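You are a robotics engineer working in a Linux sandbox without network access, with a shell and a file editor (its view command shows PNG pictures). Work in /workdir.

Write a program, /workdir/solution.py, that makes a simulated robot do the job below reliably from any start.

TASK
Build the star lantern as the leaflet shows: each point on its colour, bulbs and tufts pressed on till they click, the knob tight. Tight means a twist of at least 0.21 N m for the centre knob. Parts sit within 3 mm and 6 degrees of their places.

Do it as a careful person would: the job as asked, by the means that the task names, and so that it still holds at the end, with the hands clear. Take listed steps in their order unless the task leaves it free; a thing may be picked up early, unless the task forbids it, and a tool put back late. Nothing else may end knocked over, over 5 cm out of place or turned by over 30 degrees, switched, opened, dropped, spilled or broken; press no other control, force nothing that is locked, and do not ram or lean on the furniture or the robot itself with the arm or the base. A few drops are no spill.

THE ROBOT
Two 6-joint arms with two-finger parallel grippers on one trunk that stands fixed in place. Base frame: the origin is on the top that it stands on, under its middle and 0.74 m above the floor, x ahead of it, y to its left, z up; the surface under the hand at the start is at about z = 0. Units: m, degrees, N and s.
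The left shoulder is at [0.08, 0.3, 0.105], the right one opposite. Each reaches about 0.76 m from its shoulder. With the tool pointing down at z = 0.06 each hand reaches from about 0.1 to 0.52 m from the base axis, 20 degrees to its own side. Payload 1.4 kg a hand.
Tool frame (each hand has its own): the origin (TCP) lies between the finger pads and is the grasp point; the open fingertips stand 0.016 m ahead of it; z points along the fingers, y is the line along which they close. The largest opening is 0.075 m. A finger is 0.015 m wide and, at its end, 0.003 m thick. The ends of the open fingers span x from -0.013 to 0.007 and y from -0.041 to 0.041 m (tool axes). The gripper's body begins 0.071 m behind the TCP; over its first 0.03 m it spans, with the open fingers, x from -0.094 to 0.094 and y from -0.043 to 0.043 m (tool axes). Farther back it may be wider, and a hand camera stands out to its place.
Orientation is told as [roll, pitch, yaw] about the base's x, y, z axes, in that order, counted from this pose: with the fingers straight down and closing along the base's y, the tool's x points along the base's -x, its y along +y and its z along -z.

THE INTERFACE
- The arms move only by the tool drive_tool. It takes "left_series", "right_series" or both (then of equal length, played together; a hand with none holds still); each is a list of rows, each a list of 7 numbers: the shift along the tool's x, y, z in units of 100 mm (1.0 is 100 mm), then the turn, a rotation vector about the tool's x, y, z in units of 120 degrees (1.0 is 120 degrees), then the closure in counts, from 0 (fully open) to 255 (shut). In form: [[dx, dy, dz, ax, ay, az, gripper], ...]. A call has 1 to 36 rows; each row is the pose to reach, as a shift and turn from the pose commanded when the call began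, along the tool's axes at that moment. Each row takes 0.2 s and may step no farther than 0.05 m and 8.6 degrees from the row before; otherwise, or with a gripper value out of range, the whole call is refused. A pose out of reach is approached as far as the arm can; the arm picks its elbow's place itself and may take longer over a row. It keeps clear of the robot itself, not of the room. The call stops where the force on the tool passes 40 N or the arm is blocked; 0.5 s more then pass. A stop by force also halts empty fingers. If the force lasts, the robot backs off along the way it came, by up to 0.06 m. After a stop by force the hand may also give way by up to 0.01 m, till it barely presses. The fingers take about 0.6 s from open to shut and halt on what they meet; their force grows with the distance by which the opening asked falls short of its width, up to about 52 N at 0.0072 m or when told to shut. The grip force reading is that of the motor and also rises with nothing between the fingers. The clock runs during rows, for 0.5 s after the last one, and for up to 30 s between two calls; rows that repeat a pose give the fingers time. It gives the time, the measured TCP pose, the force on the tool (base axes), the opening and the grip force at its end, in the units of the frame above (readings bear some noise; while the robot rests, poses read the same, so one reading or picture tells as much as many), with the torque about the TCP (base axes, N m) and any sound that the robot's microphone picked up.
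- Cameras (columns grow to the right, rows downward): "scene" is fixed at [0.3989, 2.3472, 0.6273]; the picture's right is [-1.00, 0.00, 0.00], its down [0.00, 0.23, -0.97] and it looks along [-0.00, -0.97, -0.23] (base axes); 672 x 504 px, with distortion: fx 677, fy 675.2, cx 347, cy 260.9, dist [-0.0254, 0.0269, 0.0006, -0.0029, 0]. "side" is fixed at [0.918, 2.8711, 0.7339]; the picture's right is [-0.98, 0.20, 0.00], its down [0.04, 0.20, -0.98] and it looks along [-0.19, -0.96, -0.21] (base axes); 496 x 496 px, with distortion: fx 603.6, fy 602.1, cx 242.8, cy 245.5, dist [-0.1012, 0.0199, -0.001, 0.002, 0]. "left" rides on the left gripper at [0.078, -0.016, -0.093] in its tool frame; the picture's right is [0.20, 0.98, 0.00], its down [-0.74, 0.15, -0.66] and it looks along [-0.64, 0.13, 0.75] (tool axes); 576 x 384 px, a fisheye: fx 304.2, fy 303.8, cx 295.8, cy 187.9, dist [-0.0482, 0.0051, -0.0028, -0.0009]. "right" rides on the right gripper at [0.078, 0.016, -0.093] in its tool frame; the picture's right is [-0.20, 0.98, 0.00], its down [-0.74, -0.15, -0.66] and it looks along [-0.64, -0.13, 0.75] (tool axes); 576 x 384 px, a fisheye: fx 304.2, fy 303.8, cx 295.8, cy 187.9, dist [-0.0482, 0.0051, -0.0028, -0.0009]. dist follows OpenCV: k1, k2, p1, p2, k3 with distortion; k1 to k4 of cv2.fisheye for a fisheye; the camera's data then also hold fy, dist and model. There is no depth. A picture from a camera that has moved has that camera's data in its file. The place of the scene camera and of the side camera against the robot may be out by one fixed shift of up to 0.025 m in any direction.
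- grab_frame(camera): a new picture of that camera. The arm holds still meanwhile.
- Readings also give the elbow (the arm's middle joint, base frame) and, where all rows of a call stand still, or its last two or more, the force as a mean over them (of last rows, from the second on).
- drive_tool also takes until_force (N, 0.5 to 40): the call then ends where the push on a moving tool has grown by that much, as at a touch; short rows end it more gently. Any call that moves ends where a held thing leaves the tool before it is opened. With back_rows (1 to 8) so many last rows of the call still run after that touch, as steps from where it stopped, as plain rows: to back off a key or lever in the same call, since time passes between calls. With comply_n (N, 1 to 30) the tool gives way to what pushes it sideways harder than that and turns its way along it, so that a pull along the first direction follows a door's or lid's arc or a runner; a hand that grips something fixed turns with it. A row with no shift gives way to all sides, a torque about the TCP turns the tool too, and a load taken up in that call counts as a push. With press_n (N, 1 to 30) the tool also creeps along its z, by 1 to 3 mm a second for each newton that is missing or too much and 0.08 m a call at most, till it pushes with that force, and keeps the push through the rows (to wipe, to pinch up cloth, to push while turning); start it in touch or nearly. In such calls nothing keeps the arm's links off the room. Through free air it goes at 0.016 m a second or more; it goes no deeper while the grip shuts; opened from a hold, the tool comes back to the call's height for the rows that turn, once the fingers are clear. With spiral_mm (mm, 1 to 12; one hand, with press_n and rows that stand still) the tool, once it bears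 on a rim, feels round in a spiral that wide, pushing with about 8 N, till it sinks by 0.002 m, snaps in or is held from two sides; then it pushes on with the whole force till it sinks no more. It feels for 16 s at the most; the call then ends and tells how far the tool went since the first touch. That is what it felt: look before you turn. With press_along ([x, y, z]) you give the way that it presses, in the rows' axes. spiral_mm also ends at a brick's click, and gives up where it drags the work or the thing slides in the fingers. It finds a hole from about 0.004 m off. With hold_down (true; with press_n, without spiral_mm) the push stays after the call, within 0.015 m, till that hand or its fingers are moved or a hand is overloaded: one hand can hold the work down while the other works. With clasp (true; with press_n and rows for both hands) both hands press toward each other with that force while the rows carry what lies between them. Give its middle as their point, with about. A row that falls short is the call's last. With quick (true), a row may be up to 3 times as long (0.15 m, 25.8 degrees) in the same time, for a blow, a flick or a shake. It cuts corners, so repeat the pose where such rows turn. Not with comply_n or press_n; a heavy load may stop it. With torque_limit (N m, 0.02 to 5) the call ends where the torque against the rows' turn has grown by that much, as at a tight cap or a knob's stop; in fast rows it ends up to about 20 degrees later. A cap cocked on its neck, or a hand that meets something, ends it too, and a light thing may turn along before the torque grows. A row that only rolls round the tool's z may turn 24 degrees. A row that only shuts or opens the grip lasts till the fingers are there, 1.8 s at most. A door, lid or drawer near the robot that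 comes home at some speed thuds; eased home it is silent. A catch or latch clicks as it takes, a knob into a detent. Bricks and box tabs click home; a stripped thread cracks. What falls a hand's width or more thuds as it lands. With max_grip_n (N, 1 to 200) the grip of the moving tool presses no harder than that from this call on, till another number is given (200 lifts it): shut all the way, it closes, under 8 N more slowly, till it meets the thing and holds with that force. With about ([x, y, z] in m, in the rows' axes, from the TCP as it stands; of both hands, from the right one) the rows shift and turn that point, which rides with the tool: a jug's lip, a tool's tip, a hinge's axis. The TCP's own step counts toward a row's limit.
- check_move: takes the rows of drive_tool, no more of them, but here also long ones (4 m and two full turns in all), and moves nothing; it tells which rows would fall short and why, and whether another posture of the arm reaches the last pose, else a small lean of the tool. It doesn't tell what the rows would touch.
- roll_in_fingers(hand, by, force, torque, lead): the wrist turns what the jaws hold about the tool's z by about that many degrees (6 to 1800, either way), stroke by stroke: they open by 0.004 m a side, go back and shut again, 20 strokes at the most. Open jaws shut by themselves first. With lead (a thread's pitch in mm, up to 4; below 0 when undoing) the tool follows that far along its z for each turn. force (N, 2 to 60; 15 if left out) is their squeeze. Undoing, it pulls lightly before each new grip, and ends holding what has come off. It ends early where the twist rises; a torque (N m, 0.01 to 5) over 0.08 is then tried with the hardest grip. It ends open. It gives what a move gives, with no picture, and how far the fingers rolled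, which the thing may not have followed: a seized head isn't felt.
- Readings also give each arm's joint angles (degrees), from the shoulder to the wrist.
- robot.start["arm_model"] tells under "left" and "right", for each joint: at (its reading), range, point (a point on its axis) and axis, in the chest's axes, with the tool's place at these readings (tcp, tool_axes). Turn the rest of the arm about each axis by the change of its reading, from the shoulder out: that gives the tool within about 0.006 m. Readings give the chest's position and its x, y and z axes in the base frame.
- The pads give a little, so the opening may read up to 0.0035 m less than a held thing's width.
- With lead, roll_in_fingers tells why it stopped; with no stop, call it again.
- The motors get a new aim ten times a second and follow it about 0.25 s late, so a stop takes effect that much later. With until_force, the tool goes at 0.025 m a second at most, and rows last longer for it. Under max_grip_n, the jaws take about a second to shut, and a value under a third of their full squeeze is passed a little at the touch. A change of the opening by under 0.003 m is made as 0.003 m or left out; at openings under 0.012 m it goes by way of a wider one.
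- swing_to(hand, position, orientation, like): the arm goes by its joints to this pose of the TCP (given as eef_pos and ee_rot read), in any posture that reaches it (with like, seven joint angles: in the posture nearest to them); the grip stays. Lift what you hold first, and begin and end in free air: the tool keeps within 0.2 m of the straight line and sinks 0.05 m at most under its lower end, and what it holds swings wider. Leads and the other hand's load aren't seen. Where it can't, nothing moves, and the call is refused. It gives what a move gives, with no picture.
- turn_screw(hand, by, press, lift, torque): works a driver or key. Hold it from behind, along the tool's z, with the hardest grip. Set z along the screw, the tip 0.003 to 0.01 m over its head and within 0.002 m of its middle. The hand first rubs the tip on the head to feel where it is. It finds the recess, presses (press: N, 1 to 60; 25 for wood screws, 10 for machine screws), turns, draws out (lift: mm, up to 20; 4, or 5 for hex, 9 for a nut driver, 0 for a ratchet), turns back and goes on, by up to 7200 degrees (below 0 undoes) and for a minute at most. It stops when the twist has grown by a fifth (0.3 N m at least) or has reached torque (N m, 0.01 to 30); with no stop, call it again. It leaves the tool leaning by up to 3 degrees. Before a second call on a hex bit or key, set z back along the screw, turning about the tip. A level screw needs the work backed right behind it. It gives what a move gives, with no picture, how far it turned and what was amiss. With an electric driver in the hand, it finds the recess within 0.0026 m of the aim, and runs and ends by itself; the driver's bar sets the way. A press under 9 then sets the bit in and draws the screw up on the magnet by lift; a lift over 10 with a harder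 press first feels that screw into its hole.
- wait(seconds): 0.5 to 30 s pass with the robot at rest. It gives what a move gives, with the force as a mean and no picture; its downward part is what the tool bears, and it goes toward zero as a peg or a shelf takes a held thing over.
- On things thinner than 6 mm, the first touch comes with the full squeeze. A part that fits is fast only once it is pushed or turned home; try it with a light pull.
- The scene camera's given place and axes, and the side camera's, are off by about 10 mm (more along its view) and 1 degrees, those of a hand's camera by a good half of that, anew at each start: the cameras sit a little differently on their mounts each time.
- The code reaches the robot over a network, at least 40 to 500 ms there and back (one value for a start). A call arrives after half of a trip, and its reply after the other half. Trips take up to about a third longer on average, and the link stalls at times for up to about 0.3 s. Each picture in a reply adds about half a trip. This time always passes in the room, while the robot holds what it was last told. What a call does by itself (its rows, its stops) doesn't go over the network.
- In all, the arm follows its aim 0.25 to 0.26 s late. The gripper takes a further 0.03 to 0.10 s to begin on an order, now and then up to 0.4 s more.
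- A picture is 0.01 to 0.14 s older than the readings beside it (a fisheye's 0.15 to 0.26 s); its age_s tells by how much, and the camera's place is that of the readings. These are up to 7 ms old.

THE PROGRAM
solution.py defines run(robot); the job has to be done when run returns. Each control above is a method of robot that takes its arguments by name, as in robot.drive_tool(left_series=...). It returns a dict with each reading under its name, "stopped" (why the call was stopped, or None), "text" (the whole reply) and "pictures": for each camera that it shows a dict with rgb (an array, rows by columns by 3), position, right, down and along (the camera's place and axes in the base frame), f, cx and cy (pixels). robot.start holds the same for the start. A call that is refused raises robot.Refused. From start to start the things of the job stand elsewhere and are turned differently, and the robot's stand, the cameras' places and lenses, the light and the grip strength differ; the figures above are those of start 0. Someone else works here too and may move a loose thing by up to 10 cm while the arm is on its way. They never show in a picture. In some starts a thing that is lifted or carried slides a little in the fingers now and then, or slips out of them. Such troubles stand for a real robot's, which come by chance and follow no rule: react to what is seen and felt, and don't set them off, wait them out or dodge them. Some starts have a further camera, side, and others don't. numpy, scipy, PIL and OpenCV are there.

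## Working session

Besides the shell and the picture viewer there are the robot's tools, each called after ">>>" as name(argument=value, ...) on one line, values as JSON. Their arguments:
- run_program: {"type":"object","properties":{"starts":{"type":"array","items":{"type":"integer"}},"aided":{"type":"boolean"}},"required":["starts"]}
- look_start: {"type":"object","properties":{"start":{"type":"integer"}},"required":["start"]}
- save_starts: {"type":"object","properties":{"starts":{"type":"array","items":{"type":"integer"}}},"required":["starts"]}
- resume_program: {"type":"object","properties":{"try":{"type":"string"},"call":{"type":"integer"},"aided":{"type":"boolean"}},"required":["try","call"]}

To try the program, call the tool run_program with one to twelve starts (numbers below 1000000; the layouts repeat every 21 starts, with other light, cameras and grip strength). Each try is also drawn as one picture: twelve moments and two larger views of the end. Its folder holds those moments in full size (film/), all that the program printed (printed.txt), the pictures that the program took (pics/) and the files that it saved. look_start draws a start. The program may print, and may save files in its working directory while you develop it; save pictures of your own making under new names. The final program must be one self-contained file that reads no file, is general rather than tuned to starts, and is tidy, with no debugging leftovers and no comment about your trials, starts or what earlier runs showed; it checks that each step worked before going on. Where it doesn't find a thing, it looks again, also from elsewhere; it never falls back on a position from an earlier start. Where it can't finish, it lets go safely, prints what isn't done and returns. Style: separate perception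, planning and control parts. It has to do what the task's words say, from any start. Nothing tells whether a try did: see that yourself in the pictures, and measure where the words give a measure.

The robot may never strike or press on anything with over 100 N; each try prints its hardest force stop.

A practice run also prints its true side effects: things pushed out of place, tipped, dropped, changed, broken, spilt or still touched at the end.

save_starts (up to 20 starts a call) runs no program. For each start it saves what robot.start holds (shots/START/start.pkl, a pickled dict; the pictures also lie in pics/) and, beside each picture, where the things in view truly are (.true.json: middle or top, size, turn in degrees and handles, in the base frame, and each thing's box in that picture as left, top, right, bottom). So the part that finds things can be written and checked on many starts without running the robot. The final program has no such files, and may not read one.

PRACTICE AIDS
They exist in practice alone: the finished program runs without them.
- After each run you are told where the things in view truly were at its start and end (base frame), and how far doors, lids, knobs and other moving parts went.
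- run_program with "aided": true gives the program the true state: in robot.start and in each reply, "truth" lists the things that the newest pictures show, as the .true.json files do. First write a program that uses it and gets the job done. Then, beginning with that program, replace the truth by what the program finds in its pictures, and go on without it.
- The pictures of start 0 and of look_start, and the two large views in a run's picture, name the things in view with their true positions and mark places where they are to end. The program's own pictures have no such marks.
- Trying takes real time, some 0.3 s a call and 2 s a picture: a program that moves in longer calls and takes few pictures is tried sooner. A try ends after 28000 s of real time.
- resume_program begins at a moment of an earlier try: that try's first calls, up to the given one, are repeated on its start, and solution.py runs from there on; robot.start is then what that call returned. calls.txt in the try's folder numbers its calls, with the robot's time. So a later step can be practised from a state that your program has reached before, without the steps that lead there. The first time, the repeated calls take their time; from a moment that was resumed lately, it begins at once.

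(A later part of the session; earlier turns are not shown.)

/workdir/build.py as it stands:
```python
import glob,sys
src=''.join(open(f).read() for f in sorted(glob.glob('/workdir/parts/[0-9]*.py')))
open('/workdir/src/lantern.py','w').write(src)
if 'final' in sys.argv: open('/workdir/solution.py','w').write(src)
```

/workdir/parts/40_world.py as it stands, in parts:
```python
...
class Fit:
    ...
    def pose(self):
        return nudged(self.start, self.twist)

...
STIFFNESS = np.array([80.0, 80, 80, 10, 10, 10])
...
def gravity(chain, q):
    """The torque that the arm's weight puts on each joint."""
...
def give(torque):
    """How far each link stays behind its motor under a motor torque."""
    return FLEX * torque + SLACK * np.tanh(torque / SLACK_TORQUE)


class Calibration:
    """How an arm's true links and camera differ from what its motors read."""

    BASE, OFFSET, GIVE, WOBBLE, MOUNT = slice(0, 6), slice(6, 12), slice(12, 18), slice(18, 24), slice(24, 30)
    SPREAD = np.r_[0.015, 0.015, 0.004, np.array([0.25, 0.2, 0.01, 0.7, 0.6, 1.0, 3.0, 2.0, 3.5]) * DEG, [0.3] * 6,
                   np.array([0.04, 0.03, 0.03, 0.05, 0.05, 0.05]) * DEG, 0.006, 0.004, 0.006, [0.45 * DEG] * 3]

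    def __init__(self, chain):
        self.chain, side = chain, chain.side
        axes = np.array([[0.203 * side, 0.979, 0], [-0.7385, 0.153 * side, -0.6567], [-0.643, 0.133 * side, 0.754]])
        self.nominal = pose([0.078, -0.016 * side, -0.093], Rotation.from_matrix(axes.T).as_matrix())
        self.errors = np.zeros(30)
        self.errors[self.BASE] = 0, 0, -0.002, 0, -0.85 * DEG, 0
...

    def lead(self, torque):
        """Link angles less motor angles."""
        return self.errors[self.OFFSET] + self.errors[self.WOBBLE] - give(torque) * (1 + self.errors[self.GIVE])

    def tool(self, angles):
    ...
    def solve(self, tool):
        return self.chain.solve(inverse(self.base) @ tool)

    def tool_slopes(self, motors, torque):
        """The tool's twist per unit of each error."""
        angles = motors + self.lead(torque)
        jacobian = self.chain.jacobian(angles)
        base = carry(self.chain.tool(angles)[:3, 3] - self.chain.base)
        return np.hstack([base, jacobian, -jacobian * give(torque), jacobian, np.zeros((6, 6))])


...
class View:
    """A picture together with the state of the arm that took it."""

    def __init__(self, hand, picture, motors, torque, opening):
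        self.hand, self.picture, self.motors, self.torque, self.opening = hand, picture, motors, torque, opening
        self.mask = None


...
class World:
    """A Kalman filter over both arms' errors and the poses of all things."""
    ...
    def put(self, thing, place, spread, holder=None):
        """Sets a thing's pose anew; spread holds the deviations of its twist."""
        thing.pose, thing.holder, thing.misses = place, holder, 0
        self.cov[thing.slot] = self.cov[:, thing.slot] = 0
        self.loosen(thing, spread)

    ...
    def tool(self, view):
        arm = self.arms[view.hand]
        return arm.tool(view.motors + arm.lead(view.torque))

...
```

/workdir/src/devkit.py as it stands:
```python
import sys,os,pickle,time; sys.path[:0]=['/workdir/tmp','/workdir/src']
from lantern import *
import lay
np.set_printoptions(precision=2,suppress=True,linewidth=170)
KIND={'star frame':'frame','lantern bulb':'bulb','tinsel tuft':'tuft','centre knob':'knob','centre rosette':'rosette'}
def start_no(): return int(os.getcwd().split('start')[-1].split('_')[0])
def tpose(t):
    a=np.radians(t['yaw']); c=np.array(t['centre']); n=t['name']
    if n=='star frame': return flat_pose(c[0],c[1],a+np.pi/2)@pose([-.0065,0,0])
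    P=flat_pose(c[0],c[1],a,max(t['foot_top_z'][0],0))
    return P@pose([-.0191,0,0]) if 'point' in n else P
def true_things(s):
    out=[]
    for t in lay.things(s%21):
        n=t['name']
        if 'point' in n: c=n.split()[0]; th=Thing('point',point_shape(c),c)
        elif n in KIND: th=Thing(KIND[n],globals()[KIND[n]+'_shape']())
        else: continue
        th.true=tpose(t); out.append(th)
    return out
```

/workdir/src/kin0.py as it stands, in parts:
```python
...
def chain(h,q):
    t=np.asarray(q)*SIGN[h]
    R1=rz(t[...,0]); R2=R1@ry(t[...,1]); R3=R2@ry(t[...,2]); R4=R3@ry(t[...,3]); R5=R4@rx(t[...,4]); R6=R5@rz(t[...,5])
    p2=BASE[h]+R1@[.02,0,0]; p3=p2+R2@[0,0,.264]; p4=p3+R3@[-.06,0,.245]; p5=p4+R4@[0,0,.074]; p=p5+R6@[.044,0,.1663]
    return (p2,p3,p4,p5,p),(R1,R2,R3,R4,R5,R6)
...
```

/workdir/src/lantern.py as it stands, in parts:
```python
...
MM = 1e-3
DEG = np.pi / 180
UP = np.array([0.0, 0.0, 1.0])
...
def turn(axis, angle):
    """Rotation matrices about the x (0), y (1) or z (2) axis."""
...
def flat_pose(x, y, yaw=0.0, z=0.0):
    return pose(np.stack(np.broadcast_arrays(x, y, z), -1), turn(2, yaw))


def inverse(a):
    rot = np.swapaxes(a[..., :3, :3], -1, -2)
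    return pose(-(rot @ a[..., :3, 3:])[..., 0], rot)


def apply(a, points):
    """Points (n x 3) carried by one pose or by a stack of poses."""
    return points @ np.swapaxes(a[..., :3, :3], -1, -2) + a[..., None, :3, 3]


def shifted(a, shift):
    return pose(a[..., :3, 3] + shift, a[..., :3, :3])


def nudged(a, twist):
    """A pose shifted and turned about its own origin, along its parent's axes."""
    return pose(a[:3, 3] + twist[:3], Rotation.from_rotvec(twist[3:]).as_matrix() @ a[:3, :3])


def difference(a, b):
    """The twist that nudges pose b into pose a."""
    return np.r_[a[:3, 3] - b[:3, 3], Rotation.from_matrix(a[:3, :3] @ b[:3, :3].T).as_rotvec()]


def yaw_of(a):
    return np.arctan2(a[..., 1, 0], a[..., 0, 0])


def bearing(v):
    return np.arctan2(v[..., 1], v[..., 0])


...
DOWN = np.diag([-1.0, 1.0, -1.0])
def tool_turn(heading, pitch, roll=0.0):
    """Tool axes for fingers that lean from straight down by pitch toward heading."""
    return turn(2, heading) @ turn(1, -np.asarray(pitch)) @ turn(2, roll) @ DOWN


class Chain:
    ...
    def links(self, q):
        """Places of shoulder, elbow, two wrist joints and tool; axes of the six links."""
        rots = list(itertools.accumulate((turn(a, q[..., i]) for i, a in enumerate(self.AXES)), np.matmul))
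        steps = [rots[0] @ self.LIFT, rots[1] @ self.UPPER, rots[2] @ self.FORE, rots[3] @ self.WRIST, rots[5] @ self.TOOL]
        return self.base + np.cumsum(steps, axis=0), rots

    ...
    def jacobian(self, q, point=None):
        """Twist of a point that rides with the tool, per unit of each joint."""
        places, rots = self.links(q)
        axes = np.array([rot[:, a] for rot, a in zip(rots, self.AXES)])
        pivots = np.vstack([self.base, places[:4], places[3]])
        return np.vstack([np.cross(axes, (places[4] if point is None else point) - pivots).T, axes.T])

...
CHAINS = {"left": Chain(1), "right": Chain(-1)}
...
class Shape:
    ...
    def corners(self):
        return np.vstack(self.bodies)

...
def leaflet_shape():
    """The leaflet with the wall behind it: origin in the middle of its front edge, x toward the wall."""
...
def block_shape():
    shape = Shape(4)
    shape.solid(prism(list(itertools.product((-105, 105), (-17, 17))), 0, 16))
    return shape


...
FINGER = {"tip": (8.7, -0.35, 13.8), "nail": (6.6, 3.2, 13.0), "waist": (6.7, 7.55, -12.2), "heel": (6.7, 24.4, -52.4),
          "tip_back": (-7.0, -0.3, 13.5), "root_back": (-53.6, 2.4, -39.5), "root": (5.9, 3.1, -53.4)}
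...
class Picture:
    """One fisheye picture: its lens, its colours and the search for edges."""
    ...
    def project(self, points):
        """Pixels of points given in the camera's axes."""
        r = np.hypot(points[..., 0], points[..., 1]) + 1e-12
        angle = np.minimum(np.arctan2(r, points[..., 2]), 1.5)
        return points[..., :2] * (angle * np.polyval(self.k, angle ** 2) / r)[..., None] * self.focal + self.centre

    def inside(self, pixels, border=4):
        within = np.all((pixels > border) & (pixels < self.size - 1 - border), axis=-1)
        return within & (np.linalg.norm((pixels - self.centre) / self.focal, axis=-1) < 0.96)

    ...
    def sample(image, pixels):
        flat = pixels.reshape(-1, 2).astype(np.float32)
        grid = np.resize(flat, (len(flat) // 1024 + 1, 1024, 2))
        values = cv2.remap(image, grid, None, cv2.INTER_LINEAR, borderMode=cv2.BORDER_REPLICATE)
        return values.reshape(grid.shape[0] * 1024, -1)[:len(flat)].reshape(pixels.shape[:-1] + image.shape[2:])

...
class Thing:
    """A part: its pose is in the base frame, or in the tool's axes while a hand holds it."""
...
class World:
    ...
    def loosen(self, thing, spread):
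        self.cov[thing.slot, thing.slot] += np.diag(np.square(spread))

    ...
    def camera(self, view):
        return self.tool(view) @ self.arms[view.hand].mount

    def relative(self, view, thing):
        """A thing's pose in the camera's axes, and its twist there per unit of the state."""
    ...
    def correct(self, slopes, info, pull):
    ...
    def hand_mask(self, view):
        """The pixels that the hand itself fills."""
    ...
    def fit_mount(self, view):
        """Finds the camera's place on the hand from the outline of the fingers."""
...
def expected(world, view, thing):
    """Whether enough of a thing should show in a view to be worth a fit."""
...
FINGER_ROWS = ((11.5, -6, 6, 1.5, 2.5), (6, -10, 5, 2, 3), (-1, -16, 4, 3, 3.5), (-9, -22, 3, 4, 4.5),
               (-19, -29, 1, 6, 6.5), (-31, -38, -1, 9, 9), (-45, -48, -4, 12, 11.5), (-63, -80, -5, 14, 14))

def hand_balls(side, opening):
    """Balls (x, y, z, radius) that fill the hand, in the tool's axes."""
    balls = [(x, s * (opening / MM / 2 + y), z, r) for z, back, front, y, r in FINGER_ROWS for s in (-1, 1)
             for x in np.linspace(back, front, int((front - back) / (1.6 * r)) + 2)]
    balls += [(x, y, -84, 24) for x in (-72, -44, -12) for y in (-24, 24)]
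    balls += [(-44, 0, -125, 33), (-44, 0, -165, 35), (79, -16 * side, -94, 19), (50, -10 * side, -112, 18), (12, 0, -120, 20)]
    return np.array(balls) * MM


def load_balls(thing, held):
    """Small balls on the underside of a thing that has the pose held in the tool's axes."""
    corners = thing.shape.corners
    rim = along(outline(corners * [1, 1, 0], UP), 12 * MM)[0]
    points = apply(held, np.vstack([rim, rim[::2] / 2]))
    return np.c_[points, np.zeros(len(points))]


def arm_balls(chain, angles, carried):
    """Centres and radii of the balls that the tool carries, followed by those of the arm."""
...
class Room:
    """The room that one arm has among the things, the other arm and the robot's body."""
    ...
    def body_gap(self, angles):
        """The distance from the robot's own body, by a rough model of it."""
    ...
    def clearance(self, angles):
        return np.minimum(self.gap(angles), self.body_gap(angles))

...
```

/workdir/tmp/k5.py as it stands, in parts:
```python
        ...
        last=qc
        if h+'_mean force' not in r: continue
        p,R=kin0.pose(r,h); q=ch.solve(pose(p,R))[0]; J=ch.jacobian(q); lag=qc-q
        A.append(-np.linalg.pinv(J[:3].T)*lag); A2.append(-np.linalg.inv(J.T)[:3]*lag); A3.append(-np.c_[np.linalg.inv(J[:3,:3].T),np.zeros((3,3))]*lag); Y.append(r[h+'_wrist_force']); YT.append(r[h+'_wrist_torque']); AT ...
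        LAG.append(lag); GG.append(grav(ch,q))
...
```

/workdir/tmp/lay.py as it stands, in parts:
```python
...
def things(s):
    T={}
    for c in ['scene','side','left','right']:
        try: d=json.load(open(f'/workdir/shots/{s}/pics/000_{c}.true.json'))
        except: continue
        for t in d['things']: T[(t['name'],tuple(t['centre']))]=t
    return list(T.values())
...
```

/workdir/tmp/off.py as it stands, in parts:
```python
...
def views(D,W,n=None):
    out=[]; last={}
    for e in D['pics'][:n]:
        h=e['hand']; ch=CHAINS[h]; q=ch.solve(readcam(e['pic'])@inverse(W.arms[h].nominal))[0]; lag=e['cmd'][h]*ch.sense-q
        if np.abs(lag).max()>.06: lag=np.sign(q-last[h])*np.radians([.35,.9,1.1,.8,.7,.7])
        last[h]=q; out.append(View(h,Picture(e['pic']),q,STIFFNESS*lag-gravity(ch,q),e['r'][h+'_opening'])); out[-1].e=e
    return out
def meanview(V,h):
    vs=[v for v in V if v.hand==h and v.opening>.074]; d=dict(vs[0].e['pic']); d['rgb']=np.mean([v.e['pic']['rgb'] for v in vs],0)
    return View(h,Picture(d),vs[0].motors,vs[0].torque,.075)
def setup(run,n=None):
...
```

View /workdir/start0/pics/000_scene.png

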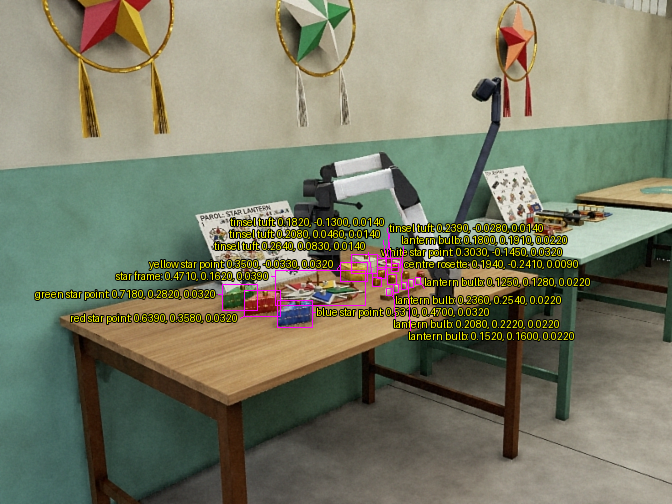

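View /workdir/start0/pics/000_left.png

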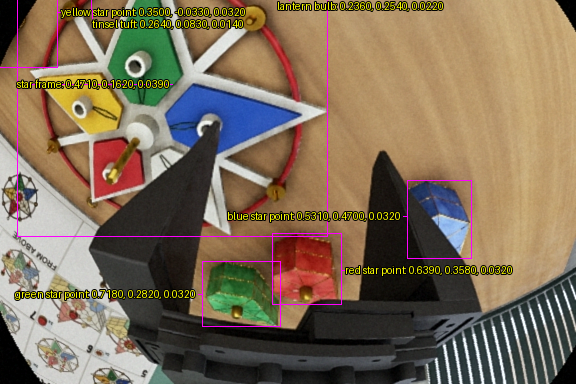

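```bash
cd /workdir && python - <<'E'
import re
p='parts/40_world.py'; s=open(p).read()
s=s.replace('''    def lead(self, torque):
        """Link angles less motor angles."""
        return self.errors[self.OFFSET] + self.errors[self.WOBBLE] - give(torque) * (1 + self.errors[self.GIVE])
''','''    def lead(self, lag):
        """Link angles less motor angles, while the links give by lag."""
        return self.errors[self.OFFSET] + self.errors[self.WOBBLE] - lag * (1 + self.errors[self.GIVE])
''')
s=s.replace('''    def tool_slopes(self, motors, torque):
        """The tool's twist per unit of each error."""
        angles = motors + self.lead(torque)''','''    def tool_slopes(self, motors, lag):
        """The tool's twist per unit of each error."""
        angles = motors + self.lead(lag)''')
s=s.replace("-jacobian * give(torque)","-jacobian * lag")
s=s.replace('''    def __init__(self, hand, picture, motors, torque, opening):
        self.hand, self.picture, self.motors, self.torque, self.opening = hand, picture, motors, torque, opening''','''    def __init__(self, hand, picture, motors, lag, opening):
        self.hand, self.picture, self.motors, self.lag, self.opening = hand, picture, motors, lag, opening''')
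s=s.replace("view.torque","view.lag")
s=s.replace("np.r_[0.015, 0.015, 0.004,","np.r_[0.012, 0.006, 0.002,")
open(p,'w').write(s)
p='tmp/off.py'; s=open(p).read()
s=s.replace("STIFFNESS*lag-gravity(ch,q)","give(STIFFNESS*lag-gravity(ch,q))").replace("vs[0].torque","vs[0].lag")
open(p,'w').write(s)
E
cat > parts/55_grips.py <<'E'


# =============================================================================
# Planning: grips
# =============================================================================

# How each kind is held: height of the fingertips on it, its width there (mm), and the squeeze (N).
GRIPS = {"bulb": (13.0, 18.0, 30), "point": (50.0, 15.7, 50), "rosette": (8.0, 27.7, 40),
         "knob": (3.5, 29.8, 50), "tuft": (6.0, 27.0, 30)}
FINGERTIPS = np.array([FINGER["tip"], FINGER["tip_back"]]) * [MM, 0, MM]
PAD = np.array([0, 0, 9 * MM])
HEADINGS = np.arange(0, 360, 15) * DEG
PITCHES = np.arange(-30, 66, 5) * DEG


def grip_pose(kind, heading, pitch):
    """The tool's pose in the axes of a part that it holds."""
    rot = tool_turn(heading, pitch)
    place = -rot @ PAD
    place[..., 2] = GRIPS[kind][0] * MM - (rot @ FINGERTIPS.T)[..., 2, :].min(-1)
    return pose(place, rot)


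def approach_opening(kind):
    return (GRIPS[kind][1] + 18) * MM


def rise_of(kind):
    """How far the hand comes straight down on a part."""
    return 0.06 if kind == "point" else 0.04


def grip_costs(room, kind, place):
    """How awkward each grip (pitch by heading) on a part at place is for one arm; inf where it fails."""
    tools = place @ grip_pose(kind, HEADINGS, PITCHES[:, None])
    low, low_margin = room.arm.solve(shifted(tools, UP * 0.008))
    high, high_margin = room.arm.solve(shifted(tools, UP * rise_of(kind)))
    margin = np.minimum(low_margin, high_margin)
    costs = np.full(margin.shape, np.inf)
    ok = margin > 2 * DEG
    if ok.any():
        gap = np.minimum(room.gap(low[ok]), room.gap(high[ok]) - 0.004)
        body = np.minimum(room.body_gap(low[ok]), room.body_gap(high[ok]))
        cost = ((np.broadcast_to(PITCHES[:, None], ok.shape)[ok] - 10 * DEG) / (35 * DEG)) ** 2
        cost += (low[ok][:, 4] / (45 * DEG)) ** 2 + (low[ok][:, 5] / (130 * DEG)) ** 2
        cost += 3 * np.exp(-margin[ok] / (4 * DEG)) + 12 * np.exp(-gap / 0.004) + 8 * np.exp(-body / 0.014)
        costs[ok] = np.where((gap > 0.003) & (body > 0), cost, np.inf)
    return costs
E
cat > parts/60_control.py <<'E'


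# =============================================================================
# Control
# =============================================================================

FRICTION = np.array([0.45, 0.22, 0.62, 0.68, 0.75, 0.75]) * DEG
FRICTION_PER_LOAD = np.array([0, 0.127, 0.093, 0.28, 0.28, 0]) * DEG
AIM_SCATTER = np.array([0.4, 0.6, 0.8, 0.5, 0.3, 0.3]) * DEG
OPENINGS, CLOSURES = (0, 0.008, 0.016, 0.028, 0.04, 0.057, 0.075), (255, 230, 200, 160, 120, 60, 0)
ROW_SHIFT, ROW_TURN, MOST_ROWS = 0.046, 8 * DEG, 36


class Trouble(Exception):
    """A step did not go as planned."""


def friction(weight):
    """How far a joint's command has to lead before the joint moves."""
    return FRICTION + FRICTION_PER_LOAD * np.abs(weight)


class Arm:
    """Drives one arm by its joints, with the friction and the give of each allowed for."""

    def __init__(self, robot, hand, world):
        self.robot, self.hand, self.world = robot, hand, world
        self.calibration, self.chain = world.arms[hand], CHAINS[hand]
        self.command = self.joints_in(robot.start)
        self.links = self.command - give(-gravity(self.chain, self.command))
        self.closure, self.heard = 0, ""
        self.read(robot.start)

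    def joints_in(self, reply):
        rot = Rotation.from_euler("xyz", reply[f"{self.hand}_ee_rot"], degrees=True).as_matrix() @ DOWN
        return self.chain.solve(pose(reply[f"{self.hand}_eef_pos"], rot))[0]

    def read(self, reply):
        """Takes in a reply; a link stays where it was for as long as the slack of its joint allows."""
        self.reply, self.motors, self.opening = reply, self.joints_in(reply), reply[f"{self.hand}_opening"]
        self.heard += reply["text"]
        weight, lead = gravity(self.chain, self.motors), self.command - self.motors
        limit = np.maximum(friction(weight), np.abs(lead) - AIM_SCATTER)
        most, least = (give(STIFFNESS * np.clip(lead + s * AIM_SCATTER, -limit, limit) - weight) for s in (1, -1))
        self.links = np.clip(self.links, self.motors - most, self.motors - least)
        self.world.follow(self.hand, self.motors)

    @property
    def angles(self):
        return self.motors + self.calibration.lead(self.motors - self.links)

    @property
    def tool(self):
        return self.calibration.tool(self.angles)

    def view(self):
        picture = Picture(self.robot.grab_frame(camera=self.hand)["pictures"][self.hand])
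        return View(self.hand, picture, self.motors, self.motors - self.links, self.opening)

    def rows(self, start, commands):
        """The rows of one call that lead from the command start through these commands."""
        moves = inverse(self.chain.tool(start)) @ self.chain.tool(np.array(commands))
        turns = Rotation.from_matrix(moves[:, :3, :3]).as_rotvec() / (120 * DEG)
        return {f"{self.hand}_series": np.c_[moves[:, :3, 3] * 10, turns, np.full(len(moves), self.closure)].tolist()}

    def steps_between(self, a, b, speed=1.0):
        """How many rows it takes from one set of joint values to another."""
        tools = self.chain.tool(np.linspace(a, b, 9))
        steps = np.array([difference(p, q) for p, q in itertools.pairwise(tools)]).reshape(-1, 2, 3)
        return int((8 * np.linalg.norm(steps, axis=2) / (ROW_SHIFT, ROW_TURN)).max() / speed) + 1

    def drive(self, commands, **options):
        """Plays joint commands, a row each; returns why the robot stopped early, or None."""
        commands = np.clip(commands, self.chain.low + DEG / 2, self.chain.high - DEG / 2)
        commands = np.vstack([np.linspace(a, b, self.steps_between(a, b) + 1)[1:]
                              for a, b in itertools.pairwise([self.command, *commands])])
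        for part in np.array_split(commands, (len(commands) - 1) // MOST_ROWS + 1):
            reply = self.robot.drive_tool(**self.rows(self.command, part), **options)
            self.command = self.joints_in(reply) if reply["stopped"] else part[-1]
            self.read(reply)
            if reply["stopped"]:
                self.regain()
                return reply["stopped"]
        return None

    def regain(self):
        """Makes the robot's commanded pose the one where the arm stands."""
        self.command = self.motors
        self.read(self.robot.swing_to(hand=self.hand, position=list(self.reply[f"{self.hand}_eef_pos"]),
                                      orientation=list(self.reply[f"{self.hand}_ee_rot"])))

    def command_for(self, angles, sense=0, load=0.0):
        """The command that brings the links to angles, each moving in its sense, against a load on the joints."""
        weight = gravity(self.chain, angles)
        lead = sense * friction(weight) + load / STIFFNESS
        return angles - self.calibration.lead(give(STIFFNESS * lead - weight)) + lead

    def commands_along(self, path):
        at, commands = self.angles, []
        for angles in path:
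            sense = np.where(np.abs(angles - at) > 0.02 * DEG, np.sign(angles - at), 0)
            at = np.where(sense, angles, at)
            commands.append(self.command_for(at, sense))
        return commands

    def follow(self, path, hold=2):
        """Carries the links through path, a row for each of its points."""
        commands = self.commands_along(path)
        return self.drive(commands + commands[-1:] * hold)

    def travel(self, waypoints, speed=0.8):
        path = np.vstack([np.linspace(a, b, self.steps_between(a, b, speed) + 1)[1:] for a, b in itertools.pairwise(waypoints)])
        return self.follow(path)

    def line(self, goal, step=0.008):
        """Moves the tool straight to a pose."""
        start = self.tool
        twist = difference(goal, start)
        count = int(max(np.linalg.norm(twist[:3]) / step, np.linalg.norm(twist[3:]) / (4 * DEG))) + 2
        return self.follow(self.calibration.solve(np.array([nudged(start, twist * s) for s in np.arange(1, count + 1) / count]))[0])

    def aim(self, point, goal, with_yaw=False):
        """Joint values at which a point of the tool lies as in the tool pose goal, by shoulder and wrist alone."""
        angles, target = self.angles, apply(goal, point[None])[0]
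        axes, joints = ([0, 1, 2, 5], [1, 3, 4, 5]) if with_yaw else ([0, 1, 2], [1, 3, 4])
        for _ in range(3):
            tool = self.calibration.tool(angles)
            miss = np.r_[target - apply(tool, point[None])[0], difference(goal, tool)[3:]]
            slopes = self.chain.jacobian(angles, apply(self.chain.tool(angles), point[None])[0])
            angles[joints] += np.linalg.solve(slopes[axes][:, joints], miss[axes])
        return angles

    def miss(self, point, goal, with_yaw=False):
        """How far off its goal the point would come down by the shoulder alone."""
        step = (self.aim(point, goal, with_yaw) - self.angles)[3:]
        slopes = self.chain.jacobian(self.angles, apply(self.chain.tool(self.angles), point[None])[0])[:, 3:]
        return np.linalg.norm(np.r_[slopes[:2] @ step, with_yaw * 0.05 * slopes[5] @ step])

    def settle(self, point, goal, tolerance, with_yaw=False):
        """Trims the wrist until the shoulder alone will bring the point down on its goal."""
        for _ in range(14):
            if self.miss(point, goal, with_yaw) < tolerance:
                return True
            step = (self.aim(point, goal, with_yaw) - self.angles) * [0, 0, 0, 1, 1, 1]
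            step[np.abs(step) * [0, 0, 0, 0.22, 0.17, 0.07] < tolerance / 2] = 0
            self.follow([self.angles + 0.85 * step], hold=2)
        return False

    def dip(self, shoulder, rows=3):
        """Turns the shoulder alone to an angle."""
        return self.follow(np.linspace(self.angles, self.angles + (shoulder - self.angles[1]) * np.eye(6)[1], rows + 1)[1:])

    def load_for(self, point, force, twist=0.0):
        """The joint torques with which a point of the tool pushes straight down and twists about the upright."""
        slopes = self.chain.jacobian(self.angles, apply(self.chain.tool(self.angles), point[None])[0])
        return slopes.T @ [0, 0, -force, 0, 0, twist]

    def fingers(self, opening, **options):
        """Sets the fingers while the links stay where they are."""
        self.closure = float(np.interp(opening, OPENINGS, CLOSURES))
        return self.drive([self.command_for(self.angles)] * 6, **options)
E
python build.py && python - <<'E'
import sys; sys.path[:0]=['/workdir/src']
from devkit import *
# folded parks
W=World([]); R=Room(W,'left',.075,((),()))
for q in ([0,-35,105,70,0,0],[0,-50,125,70,0,0],[0,-30,95,80,0,0],[0,-20,90,84,0,0],[0,-60,130,80,0,0],[0,-45,110,84,0,0]):
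    q=np.radians(q); pl,_=CHAINS['left'].links(q); print(np.degrees(q),pl[1],pl[3],pl[4],R.body_gap(q[None]))
for s in (0,1,5):
    T=true_things(s); W=World(T)
    for t in T: W.put(t,t.true,np.zeros(6))
    for t in T:
        if t.kind=='frame': continue
        out=[]
        for h in CHAINS:
            t0=time.time(); c=grip_costs(Room(W,h,approach_opening(t.kind),((),()),ignore=[t]),t.kind,t.pose); i,j=np.unravel_index(c.argmin(),c.shape)
            out.append(f'{h} c{c.min():.1f} p{PITCHES[i]/DEG:.0f} n{np.isfinite(c).sum()} {time.time()-t0:.2f}s' if np.isfinite(c.min()) else '-')
        print(s,t.name,t.pose[:3,3],out)
E
```

```text
[  0. -35. 105.  70.   0.   0.] [-0.07  0.3   0.32] [0.19 0.3  0.4 ] [0.26 0.3  0.25] [0.08]
[  0. -50. 125.  70.   0.   0.] [-0.12  0.3   0.27] [0.14 0.3  0.34] [0.2  0.3  0.17] [0.02]
[  0. -30.  95.  80.   0.   0.] [-0.05  0.3   0.33] [0.19 0.3  0.43] [0.25 0.3  0.27] [0.08]
[  0. -20.  90.  84.   0.   0.] [-0.01  0.3   0.35] [0.23 0.3  0.43] [0.27 0.3  0.26] [0.08]
[  0. -60. 130.  80.   0.   0.] [-0.15  0.3   0.24] [0.1  0.3  0.31] [0.14 0.3  0.15] [-0.01]
[  0. -45. 110.  84.   0.   0.] [-0.11  0.3   0.29] [0.13 0.3  0.39] [0.18 0.3  0.22] [0.04]
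0 red point [0.63 0.34 0.  ] ['left c0.9 p40 n41 0.03s', '-']
0 yellow point [ 0.34 -0.02  0.  ] ['left c0.1 p15 n148 0.09s', 'right c0.0 p15 n181 0.08s']
0 green point [0.71 0.27 0.  ] ['left c1.9 p55 n13 0.01s', '-']
0 blue point [0.52 0.46 0.  ] ['left c0.3 p25 n102 0.04s', '-']
0 white point [ 0.29 -0.13  0.  ] ['left c0.3 p25 n82 0.04s', 'right c0.0 p10 n247 0.10s']
0 rosette [ 0.19 -0.24  0.  ] ['left c0.7 p30 n36 0.04s', 'right c0.7 p0 n175 0.09s']
0 bulb [0.24 0.25 0.01] ['left c0.2 p5 n227 0.11s', 'right c0.9 p35 n27 0.02s']
0 bulb [0.21 0.22 0.01] ['left c0.6 p5 n200 0.07s', 'right c0.5 p30 n51 0.02s']
0 bulb [0.18 0.19 0.01] ['left c0.8 p5 n200 0.07s', 'right c0.3 p25 n93 0.02s']
0 bulb [0.15 0.16 0.01] ['left c0.5 p5 n202 0.06s', 'right c0.3 p15 n136 0.04s']
0 bulb [0.12 0.13 0.01] ['left c0.3 p5 n229 0.05s', 'right c0.5 p5 n184 0.05s']
0 tuft [0.26 0.08 0.  ] ['left c0.3 p10 n225 0.10s', 'right c0.4 p15 n159 0.05s']
0 tuft [0.21 0.05 0.  ] ['left c0.3 p10 n228 0.06s', 'right c0.4 p10 n198 0.05s']
0 tuft [ 0.24 -0.03  0.  ] ['left c0.4 p10 n186 0.09s', 'right c0.4 p20 n175 0.17s']
0 tuft [ 0.18 -0.13  0.  ] ['left c0.4 p15 n161 0.10s', 'right c0.5 p10 n217 0.07s']
1 red point [ 0.77 -0.04  0.  ] ['-', '-']
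1 yellow point [ 0.28 -0.13  0.  ] ['left c0.3 p25 n95 0.02s', 'right c0.0 p10 n234 0.05s']
1 green point [ 0.75 -0.18  0.  ] ['-', 'right c3.1 p65 n4 0.01s']
1 blue point [0.72 0.08 0.  ] ['left c3.0 p65 n3 0.00s', '-']
1 white point [ 0.18 -0.21  0.  ] ['left c0.5 p30 n70 0.02s', 'right c0.4 p10 n177 0.05s']
1 rosette [ 0.07 -0.13  0.  ] ['left c0.5 p10 n151 0.05s', 'right c0.5 p5 n166 0.06s']
1 bulb [0.31 0.1  0.01] ['left c0.0 p10 n235 0.06s', 'right c0.5 p15 n136 0.04s']
1 bulb [0.27 0.11 0.01] ['left c0.0 p10 n245 0.06s', 'right c0.6 p15 n148 0.05s']
1 bulb [0.24 0.13 0.01] ['left c0.1 p10 n245 0.11s', 'right c0.6 p15 n144 0.08s']
1 bulb [0.2  0.14 0.01] ['left c0.2 p10 n244 0.14s', 'right c0.5 p15 n147 0.09s']
1 tuft [0.3  0.02 0.  ] ['left c0.3 p10 n213 0.14s', 'right c0.4 p15 n197 0.15s']
1 tuft [0.23 0.02 0.  ] ['left c0.3 p10 n217 0.11s', 'right c0.3 p10 n209 0.12s']
1 tuft [0.15 0.04 0.  ] ['left c0.4 p10 n205 0.12s', 'right c0.4 p10 n207 0.08s']
1 tuft [ 0.15 -0.05  0.  ] ['left c0.4 p10 n204 0.12s', 'right c0.4 p10 n197 0.11s']
1 knob [0.09 0.15 0.  ] ['left c1.2 p0 n179 0.13s', 'right c0.8 p15 n156 0.11s']
5 red point [0.34 0.58 0.  ] ['left c0.0 p15 n184 0.09s', '-']
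5 yellow point [0.45 0.06 0.  ] ['left c0.2 p20 n131 0.05s', 'right c0.6 p30 n62 0.02s']
5 green point [0.46 0.58 0.  ] ['left c0.3 p25 n82 0.03s', '-']
5 blue point [0.2  0.51 0.  ] ['left c0.1 p10 n255 0.12s', '-']
5 white point [ 0.5  -0.06  0.  ] ['left c0.9 p40 n36 0.03s', 'right c0.4 p25 n87 0.04s']
5 rosette [ 0.4  -0.17  0.  ] ['left c0.8 p35 n25 0.03s', 'right c0.2 p10 n228 0.09s']
5 bulb [0.16 0.08 0.01] ['left c0.2 p10 n248 0.13s', 'right c0.1 p10 n207 0.10s']
5 bulb [0.14 0.04 0.01] ['left c0.2 p15 n222 0.10s', 'right c0.1 p10 n208 0.06s']
5 bulb [0.13 0.   0.01] ['left c0.3 p15 n192 0.07s', 'right c0.3 p10 n201 0.10s']
5 bulb [ 0.12 -0.04  0.01] ['left c0.4 p5 n177 0.13s', 'right c0.4 p10 n201 0.13s']
5 tuft [0.26 0.08 0.  ] ['left c0.4 p15 n222 0.12s', 'right c0.4 p15 n175 0.08s']
5 tuft [0.36 0.09 0.  ] ['left c0.4 p10 n179 0.12s', 'right c0.7 p25 n91 0.07s']
5 tuft [ 0.39 -0.05  0.  ] ['left c0.4 p20 n119 0.08s', 'right c0.4 p15 n196 0.14s']
5 tuft [0.27 0.03 0.  ] ['left c0.3 p10 n211 0.11s', 'right c0.4 p10 n197 0.10s']
5 tuft [ 0.22 -0.01  0.  ] ['left c0.3 p10 n218 0.07s', 'right c0.3 p10 n231 0.08s']
```

```bash
cd /workdir && cat > parts/52_views.py <<'E'


# =============================================================================
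# Planning: where to look from
# =============================================================================

def sight(world, sample, cameras, points):
    """How well each camera pose shows each point (0 to 1); sample is any view by that camera."""
    local = apply(inverse(cameras), points)
    pixels, distance = sample.picture.project(local), np.linalg.norm(local, axis=-1)
    seen = sample.picture.inside(pixels, 20) & (sample.picture.sample(world.hand_mask(sample), pixels) == 0)
    steep = (cameras[..., None, 2, 3] - points[:, 2]) / distance
    return seen * np.clip(0.28 / distance, 0, 1) ** 2 * np.clip(steep / 0.6, 0, 1)


def lookouts(room, rng, count=2500):
    """Free joint values at which the camera looks down on the table, and its poses there."""
    arm = room.arm
    angles = rng.uniform([-100, -45, 35, 15, -50, -110], [100, 70, 140, 85, 50, 110], (count, 6)) * DEG
    tools = arm.tool(angles)
    cameras = tools @ arm.mount
    keep = np.flatnonzero((tools[:, 2, 3] > 0.07) & (cameras[:, 2, 3] < 0.42) & (cameras[:, 2, 2] < -0.35))
    keep = keep[room.clearance(angles[keep]) > 0.03]
    return angles[keep], cameras[keep]


def effort(start, angles):
    return 1 + 0.25 * np.linalg.norm((angles - start) * [2, 2, 1.5, 1, 0.7, 0.5], axis=-1)


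def telling_lookouts(world, room, sample, start, thing, rng):
    """Lookouts on a thing, first those that tell the most about the arm's errors."""
    angles, cameras = lookouts(room, rng)
    quality = sight(world, sample, cameras, apply(thing.pose, thing.shape.corners[::7])).mean(1)
    best = np.argsort(-quality)[:40]
    doubts = []
    for q in angles[best]:
        slopes = world.relative(View(sample.hand, None, q, sample.lag, sample.opening), thing)[1] * np.repeat([1, 0.2], 3)[:, None]
        doubts.append(np.linalg.slogdet(np.eye(6) + slopes @ world.cov @ slopes.T / MM ** 2)[1])
    return angles[best[np.argsort(-np.array(doubts) * quality[best] / effort(start, angles[best]))]]
E
cat > parts/65_rig.py <<'E'


PARKED = np.array([0, -35, 105, 70, 0, 0]) * DEG


class Rig:
    """Both arms among the things: moves that keep clear, and looks that keep the world up to date."""

    def __init__(self, robot, world):
        self.robot, self.world = robot, world
        self.arms = {hand: Arm(robot, hand, world) for hand in CHAINS}
        self.frame = next(thing for thing in world.things if thing.kind == "frame")
        self.rng = np.random.default_rng(0)
        self.samples = {}

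    def other(self, arm):
        return next(other for other in self.arms.values() if other is not arm)

    def held(self, arm):
        return next((thing for thing in self.world.things if thing.holder == arm.hand), None)

    def room(self, arm, opening=None, ignore=()):
        other, held = self.other(arm), self.held(arm)
        balls = arm_balls(other.chain, other.angles, hand_balls(other.chain.side, other.opening, coarse=True))
        return Room(self.world, arm.hand, opening or arm.opening, balls, held and load_balls(held, held.pose), ignore)

    def go(self, arm, choices):
        """Takes the arm to the first of these joint values that it finds a way to."""
        room = self.room(arm)
        for angles in choices[:4]:
            route = room.route(arm.angles, angles, self.rng)
            if route is not None:
                if arm.travel(route):
                    raise Trouble("the arm met something on its way")
                return
        raise Trouble("there is no free way for the arm")

    def look(self, arm, *things):
        """Takes a picture and fits the frame and these things in it; returns those that it bears out."""
        view, seen = arm.view(), []
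        for thing in dict.fromkeys((self.frame, *things)):
            if thing.pose is not None and (thing in things or expected(self.world, view, thing)):
                fit, slopes = self.world.fit(view, thing)
                log_fit(self, view, thing, fit)
                if fit.good:
                    self.world.correct(slopes, fit.info, fit.pull)
                    seen.append(thing)
        return seen
E
python - <<'E'
p='/workdir/parts/50_room.py'; s=open(p).read()
s=s.replace('''def hand_balls(side, opening):
    """Balls (x, y, z, radius) that fill the hand, in the tool's axes."""
    balls = [(x, s * (opening / MM / 2 + y), z, r) for z, back, front, y, r in FINGER_ROWS for s in (-1, 1)
             for x in np.linspace(back, front, int((front - back) / (1.6 * r)) + 2)]
''','''def hand_balls(side, opening, coarse=False):
    """Balls (x, y, z, radius) that fill the hand, in the tool's axes."""
    balls = [(x, s * (opening / MM / 2 + y), z, r) for z, back, front, y, r in FINGER_ROWS for s in (-1, 1)
             for x in np.linspace(back, front, int((front - back) / (1.6 * r)) + 2)]
    if coarse:
        balls = [(-10, 0, -20, 55), (-50, 0, -55, 60)]
''')
open(p,'w').write(s)
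E
cat >> src/devkit.py <<'E'
import lantern
VERB=[1]
def log_fit(rig,view,thing,fit):
    if VERB[0]: print(f'   fit {thing.name} good{int(fit.good)} m{fit.match:.2f} t{fit.tint:.2f} s{fit.seen:.2f} n{fit.count}',fit.twist*([1000]*3+[57.3]*3))
lantern.log_fit=log_fit
def true_world(s):
    T=true_things(s); W=World(T+[Thing('leaflet',leaflet_shape()),Thing('block',block_shape())])
    for t in T: W.put(t,t.true,np.array([1,1,.2,.002*1000,.002*1000,10*(not t.shape.round)])*MM)
    fr=[t for t in T if t.kind=='frame'][0]; W.put(W.things[-2],fr.true@pose([.19,0,0]),np.zeros(6))
    b=np.array([t.true[:3,3] for t in T if t.kind=='bulb']); d=b[0]-b[1]; W.put(W.things[-1],flat_pose(*b.mean(0)[:2],bearing(d)),np.zeros(6))
    return W
def calibrate(rig,a,n=6):
    W=rig.world; v=a.view(); rig.samples[a.hand]=v; print('mount',W.fit_mount(v).match)
    for k in range(n):
        rig.go(a,telling_lookouts(W,rig.room(a),v,a.angles,rig.frame,rig.rng)); rig.look(a)
    print('errors',a.calibration.errors*([1000]*3+[57.3]*9+[1]*6+[57.3]*6+[1000]*3+[57.3]*3))
def state(a,tag=''):
    r=a.reply; h=a.hand; snd=[l for l in r['text'].split('\n') if 'sound' in l.lower() or 'click' in l.lower()]
    print(tag,'t',r['t'],'tcp',a.tool[:3,3]*1000,'lead',(a.command-a.motors)/DEG,'F',r.get(h+'_mean force',r[h+'_wrist_force']),'op',a.opening,r[h+'_grip_force'],r['stopped'] or '',snd or '')
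E
cat > solution.py <<'E'
import sys; sys.path[:0]=['/workdir/src']
from devkit import *
def run(robot):
    s=start_no(); W=true_world(s); rig=Rig(robot,W); a=rig.arms['left']; r=rig.arms['right']; fr=rig.frame
    r.travel([r.angles,PARKED]); calibrate(rig,a)
    bulbs=sorted([t for t in W.things if t.kind=='bulb'],key=lambda t:-t.pose[0,3])
    for k,b in enumerate(bulbs[:2]):
        seat=flat_pose(0,0,k*2*72*DEG)@pose([.066,0,.014]); op=approach_opening('bulb')
        c1=grip_costs(rig.room(a,op,[b]),'bulb',b.pose); c2=grip_costs(rig.room(a,op),'bulb',fr.pose@seat)
        i=(c1.min(1)+c2.min(1)).argmin(); g1=grip_pose('bulb',HEADINGS[c1[i].argmin()],PITCHES[i]); g2=grip_pose('bulb',HEADINGS[c2[i].argmin()],PITCHES[i])
        print('pitch',PITCHES[i]/DEG,c1[i].min(),c2[i].min())
        rig.go(a,[a.calibration.solve(shifted(b.pose@g1,UP*.06))[0]]); a.fingers(op); W.loosen(b,[.003,.003,0,0,0,0]); rig.look(a,b)
        a.line(shifted(b.pose@g1,UP*.028)); rig.look(a,b)
        a.line(shifted(b.pose@g1,UP*.005)); rig.look(a,b)
        print('miss',a.miss(PAD,b.pose@g1)*1000,a.settle(PAD,b.pose@g1,.0008)); a.dip(a.aim(PAD,b.pose@g1)[1]); rig.look(a,b); print('off',difference(a.tool,b.pose@g1)*([1000]*3+[57.3]*3))
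        held=inverse(a.tool)@b.pose; a.fingers(0,max_grip_n=30); state(a,'shut'); held[1,3]=0
        W.put(b,held,[.001,.0003,.0005,.005,.02,0],a.hand); a.line(shifted(a.tool,UP*.05)); state(a,'lift'); rig.look(a,b)
        goal=lambda: fr.pose@seat@pose(rot=turn(2,yaw_of(g2@b.pose)))@inverse(b.pose)
        rig.go(a,[a.calibration.solve(shifted(goal(),UP*.045))[0]]); rig.look(a,b)
        a.line(shifted(goal(),UP*.015)); rig.look(a,b); tip=b.pose[:3,3]
        for n in range(3):
            g=shifted(goal(),UP*.009); m=a.miss(tip,g); print('miss',m*1000)
            if m<.0005: break
            print(a.settle(tip,g,.0003)); rig.look(a,b)
        rel=lambda: (inverse(fr.pose@seat)@a.tool@b.pose)[:3,3]*1000
        a.dip(a.aim(tip,shifted(goal(),UP*.007))[1]); state(a,'in'); print(rel())
        a.dip(a.aim(tip,shifted(goal(),UP*-.004))[1]); state(a,'down'); print(rel()); rig.look(a,b); print(rel())
        q=a.aim(tip,goal()); a.heard=''
        for F in range(3,34,3):
            a.drive([a.command_for(q,0,a.load_for(tip,F))]*4); state(a,f'F{F}'); print(rel())
            if 'click' in a.heard: print(a.reply['text']); break
        a.drive([a.command_for(a.angles)]*4); state(a,'relax'); print(rel()); rig.look(a,b); print(rel())
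        a.fingers(.03); W.put(b,fr.pose@seat,[.001,.001,.003,0,0,0]); a.line(shifted(a.tool,UP*.05)); rig.look(a,b); print((inverse(fr.pose@seat)@b.pose)[:3,3]*1000)
E
python build.py
```

```text
(no output)
```

>>> run_program(starts=[0])

```text
start 0: the program ran to its end; ended at 196 s after 125 calls; force stops 0; side effects: none; picture: runs/013_start0/film.png
truly, at the start (base frame, m): star frame middle [0.471, 0.162, 0.039], turned -129.0 degrees; red star point middle [0.639, 0.358, 0.032], turned 45.0 degrees; yellow star point middle [0.35, -0.033, 0.032], turned -42.0 degrees; green star point middle [0.718, 0.282, 0.032], turned 49.0 degrees; blue star point middle [0.531, 0.47, 0.032], turned 47.0 degrees; white star point middle [0.303, -0.145, 0.032], turned -48.0 degrees; centre rosette middle [0.194, -0.241, 0.009], turned -152.0 degrees; lantern bulb middle [0.236, 0.254, 0.022], turned -132.0 degrees; lantern bulb middle [0.208, 0.222, 0.022], turned -132.0 degrees; lantern bulb middle [0.18, 0.191, 0.022], turned -132.0 degrees; lantern bulb middle [0.152, 0.16, 0.022], turned -132.0 degrees; lantern bulb middle [0.125, 0.128, 0.022], turned -132.0 degrees; tinsel tuft middle [0.264, 0.083, 0.014], turned -130.0 degrees; tinsel tuft middle [0.208, 0.046, 0.014], turned -111.0 degrees; tinsel tuft middle [0.239, -0.028, 0.014], turned -138.0 degrees; tinsel tuft middle [0.182, -0.13, 0.014], turned -134.0 degrees
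truly, at the end (base frame, m): star frame middle [0.471, 0.162, 0.039], turned -129.0 degrees; red star point middle [0.639, 0.358, 0.032], turned 45.0 degrees; yellow star point middle [0.35, -0.033, 0.032], turned -42.0 degrees; green star point middle [0.718, 0.282, 0.032], turned 49.0 degrees; blue star point middle [0.531, 0.47, 0.032], turned 47.0 degrees; white star point middle [0.303, -0.145, 0.032], turned -48.0 degrees; centre rosette middle [0.194, -0.241, 0.009], turned -152.0 degrees; lantern bulb middle [0.517, 0.125, 0.03], turned -174.0 degrees; lantern bulb middle [0.449, 0.23, 0.03], turned -164.0 degrees; lantern bulb middle [0.181, 0.191, 0.022], turned -132.0 degrees; lantern bulb middle [0.153, 0.16, 0.022], turned -132.0 degrees; lantern bulb middle [0.125, 0.128, 0.022], turned -132.0 degrees; tinsel tuft middle [0.264, 0.083, 0.014], turned -130.0 degrees; tinsel tuft middle [0.208, 0.046, 0.014], turned -111.0 degrees; tinsel tuft middle [0.239, -0.028, 0.014], turned -138.0 degrees; tinsel tuft middle [0.182, -0.13, 0.014], turned -134.0 degrees
0.66]
miss 0.4930663589324195
in t 169.8 tcp [448.21 229.6   49.63] lead [ 0.04  1.51 -0.11  0.06  0.12 -0.02] F [-2.82, 0.31, 1.39] op 0.017 30.9  
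[-0.03  0.43  7.48]
down t 171.6 tcp [448.11 229.89  43.35] lead [-0.01  2.07  0.16  0.08  0.08 -0.07] F [-2.86, 0.55, 4.0] op 0.017 30.5  
[0.48 0.81 1.19]
   fit frame good1 m0.90 t1.00 s0.72 n662 [-0.03 -0.27  0.03  0.02  0.01 -0.01]
   fit bulb good1 m0.83 t0.84 s0.79 n36 [ 0.   -0.22 -0.74 -1.07  0.5   0.84]
[0.5  0.77 1.31]
F3 t 173.5 tcp [448.54 229.87  43.72] lead [ 0.01  0.95  0.62 -0.55  0.14 -0.02] F [-0.63, -0.23, 3.96] op 0.017 30.6  
[0.39 0.48 1.53]
F6 t 175.1 tcp [448.43 229.94  43.54] lead [ 0.    1.83  1.04 -0.71  0.2  -0.03] F [0.71, -0.69, 6.15] op 0.017 30.8  
[0.5  0.56 1.35]
F9 t 176.6 tcp [448.54 229.88  43.42] lead [ 0.06  2.66  1.52 -0.87  0.27  0.02] F [1.29, -0.06, 8.98] op 0.017 30.6  
[0.41 0.45 1.23]
F12 t 178.2 tcp [448.41 230.02  43.29] lead [ 0.02  3.46  2.04 -1.13  0.33 -0.02] F [-1.61, 0.35, 11.19] op 0.017 30.2  
[0.6  0.56 1.11]
F15 t 179.7 tcp [448.49 230.11  43.34] lead [-0.04  4.3   2.51 -1.33  0.31  0.01] F [-1.83, 0.22, 13.99] op 0.017 30.5  
[0.66 0.44 1.16]
F18 t 181.2 tcp [448.6  230.03  43.47] lead [-0.01  5.05  3.18 -1.66  0.38  0.04] F [-0.27, -0.14, 17.5] op 0.017 30.8  
[0.56 0.38 1.28]
F21 t 182.7 tcp [448.67 229.99  43.53] lead [ 0.1   5.93  3.77 -1.82  0.54  0.04] F [-1.45, 0.23, 20.6] op 0.017 30.5  
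[0.51 0.27 1.34]
F24 t 184.3 tcp [449.46 230.06  43.88] lead [-0.    6.84  4.46 -2.09  0.54 -0.08] F [-0.65, 0.07, 24.47] op 0.017 30.0  
[ 0.37 -0.54  1.7 ]
F27 t 185.8 tcp [449.23 229.95  43.93] lead [ 0.09  7.61  4.8  -2.25  0.68  0.  ] F [-2.46, 0.34, 26.59] op 0.017 30.4  
[ 0.32 -0.28  1.74]
F30 t 187.3 tcp [449.45 230.04  44.65] lead [-0.04  8.48  5.24 -2.4   0.63 -0.13] F [2.56, -0.46, 30.84] op 0.017 30.4  
[ 0.3  -0.58  2.46]
F33 t 188.8 tcp [449.2  230.11  43.72] lead [ 0.07  9.2   5.72 -2.47  0.8  -0.03] F [-0.52, 0.41, 31.95] op 0.017 30.3  
[ 0.5  -0.31  1.54]
relax t 190.8 tcp [448.59 230.25  41.3 ] lead [-0.06 -0.25 -0.21  0.15 -0.11  0.03] F [1.65, -0.47, 0.64] op 0.017 30.0  
[ 0.82  0.39 -0.88]
   fit frame good1 m0.88 t1.00 s0.72 n651 [ 0.16  0.05  0.11 -0.04  0.02  0.05]
   fit bulb good1 m0.92 t0.83 s0.79 n37 [ 0.05  0.18 -0.85  0.58  0.6   0.67]
[ 0.75  0.56 -0.89]
   fit frame good1 m0.85 t0.98 s0.73 n767 [-0.3  -0.34  0.34  0.03 -0.02  0.02]
   fit bulb good1 m0.83 t0.97 s1.00 n47 [-0.08  0.71 -2.81  0.35 -0.28 -0.37]
[0.12 0.45 0.38]
```

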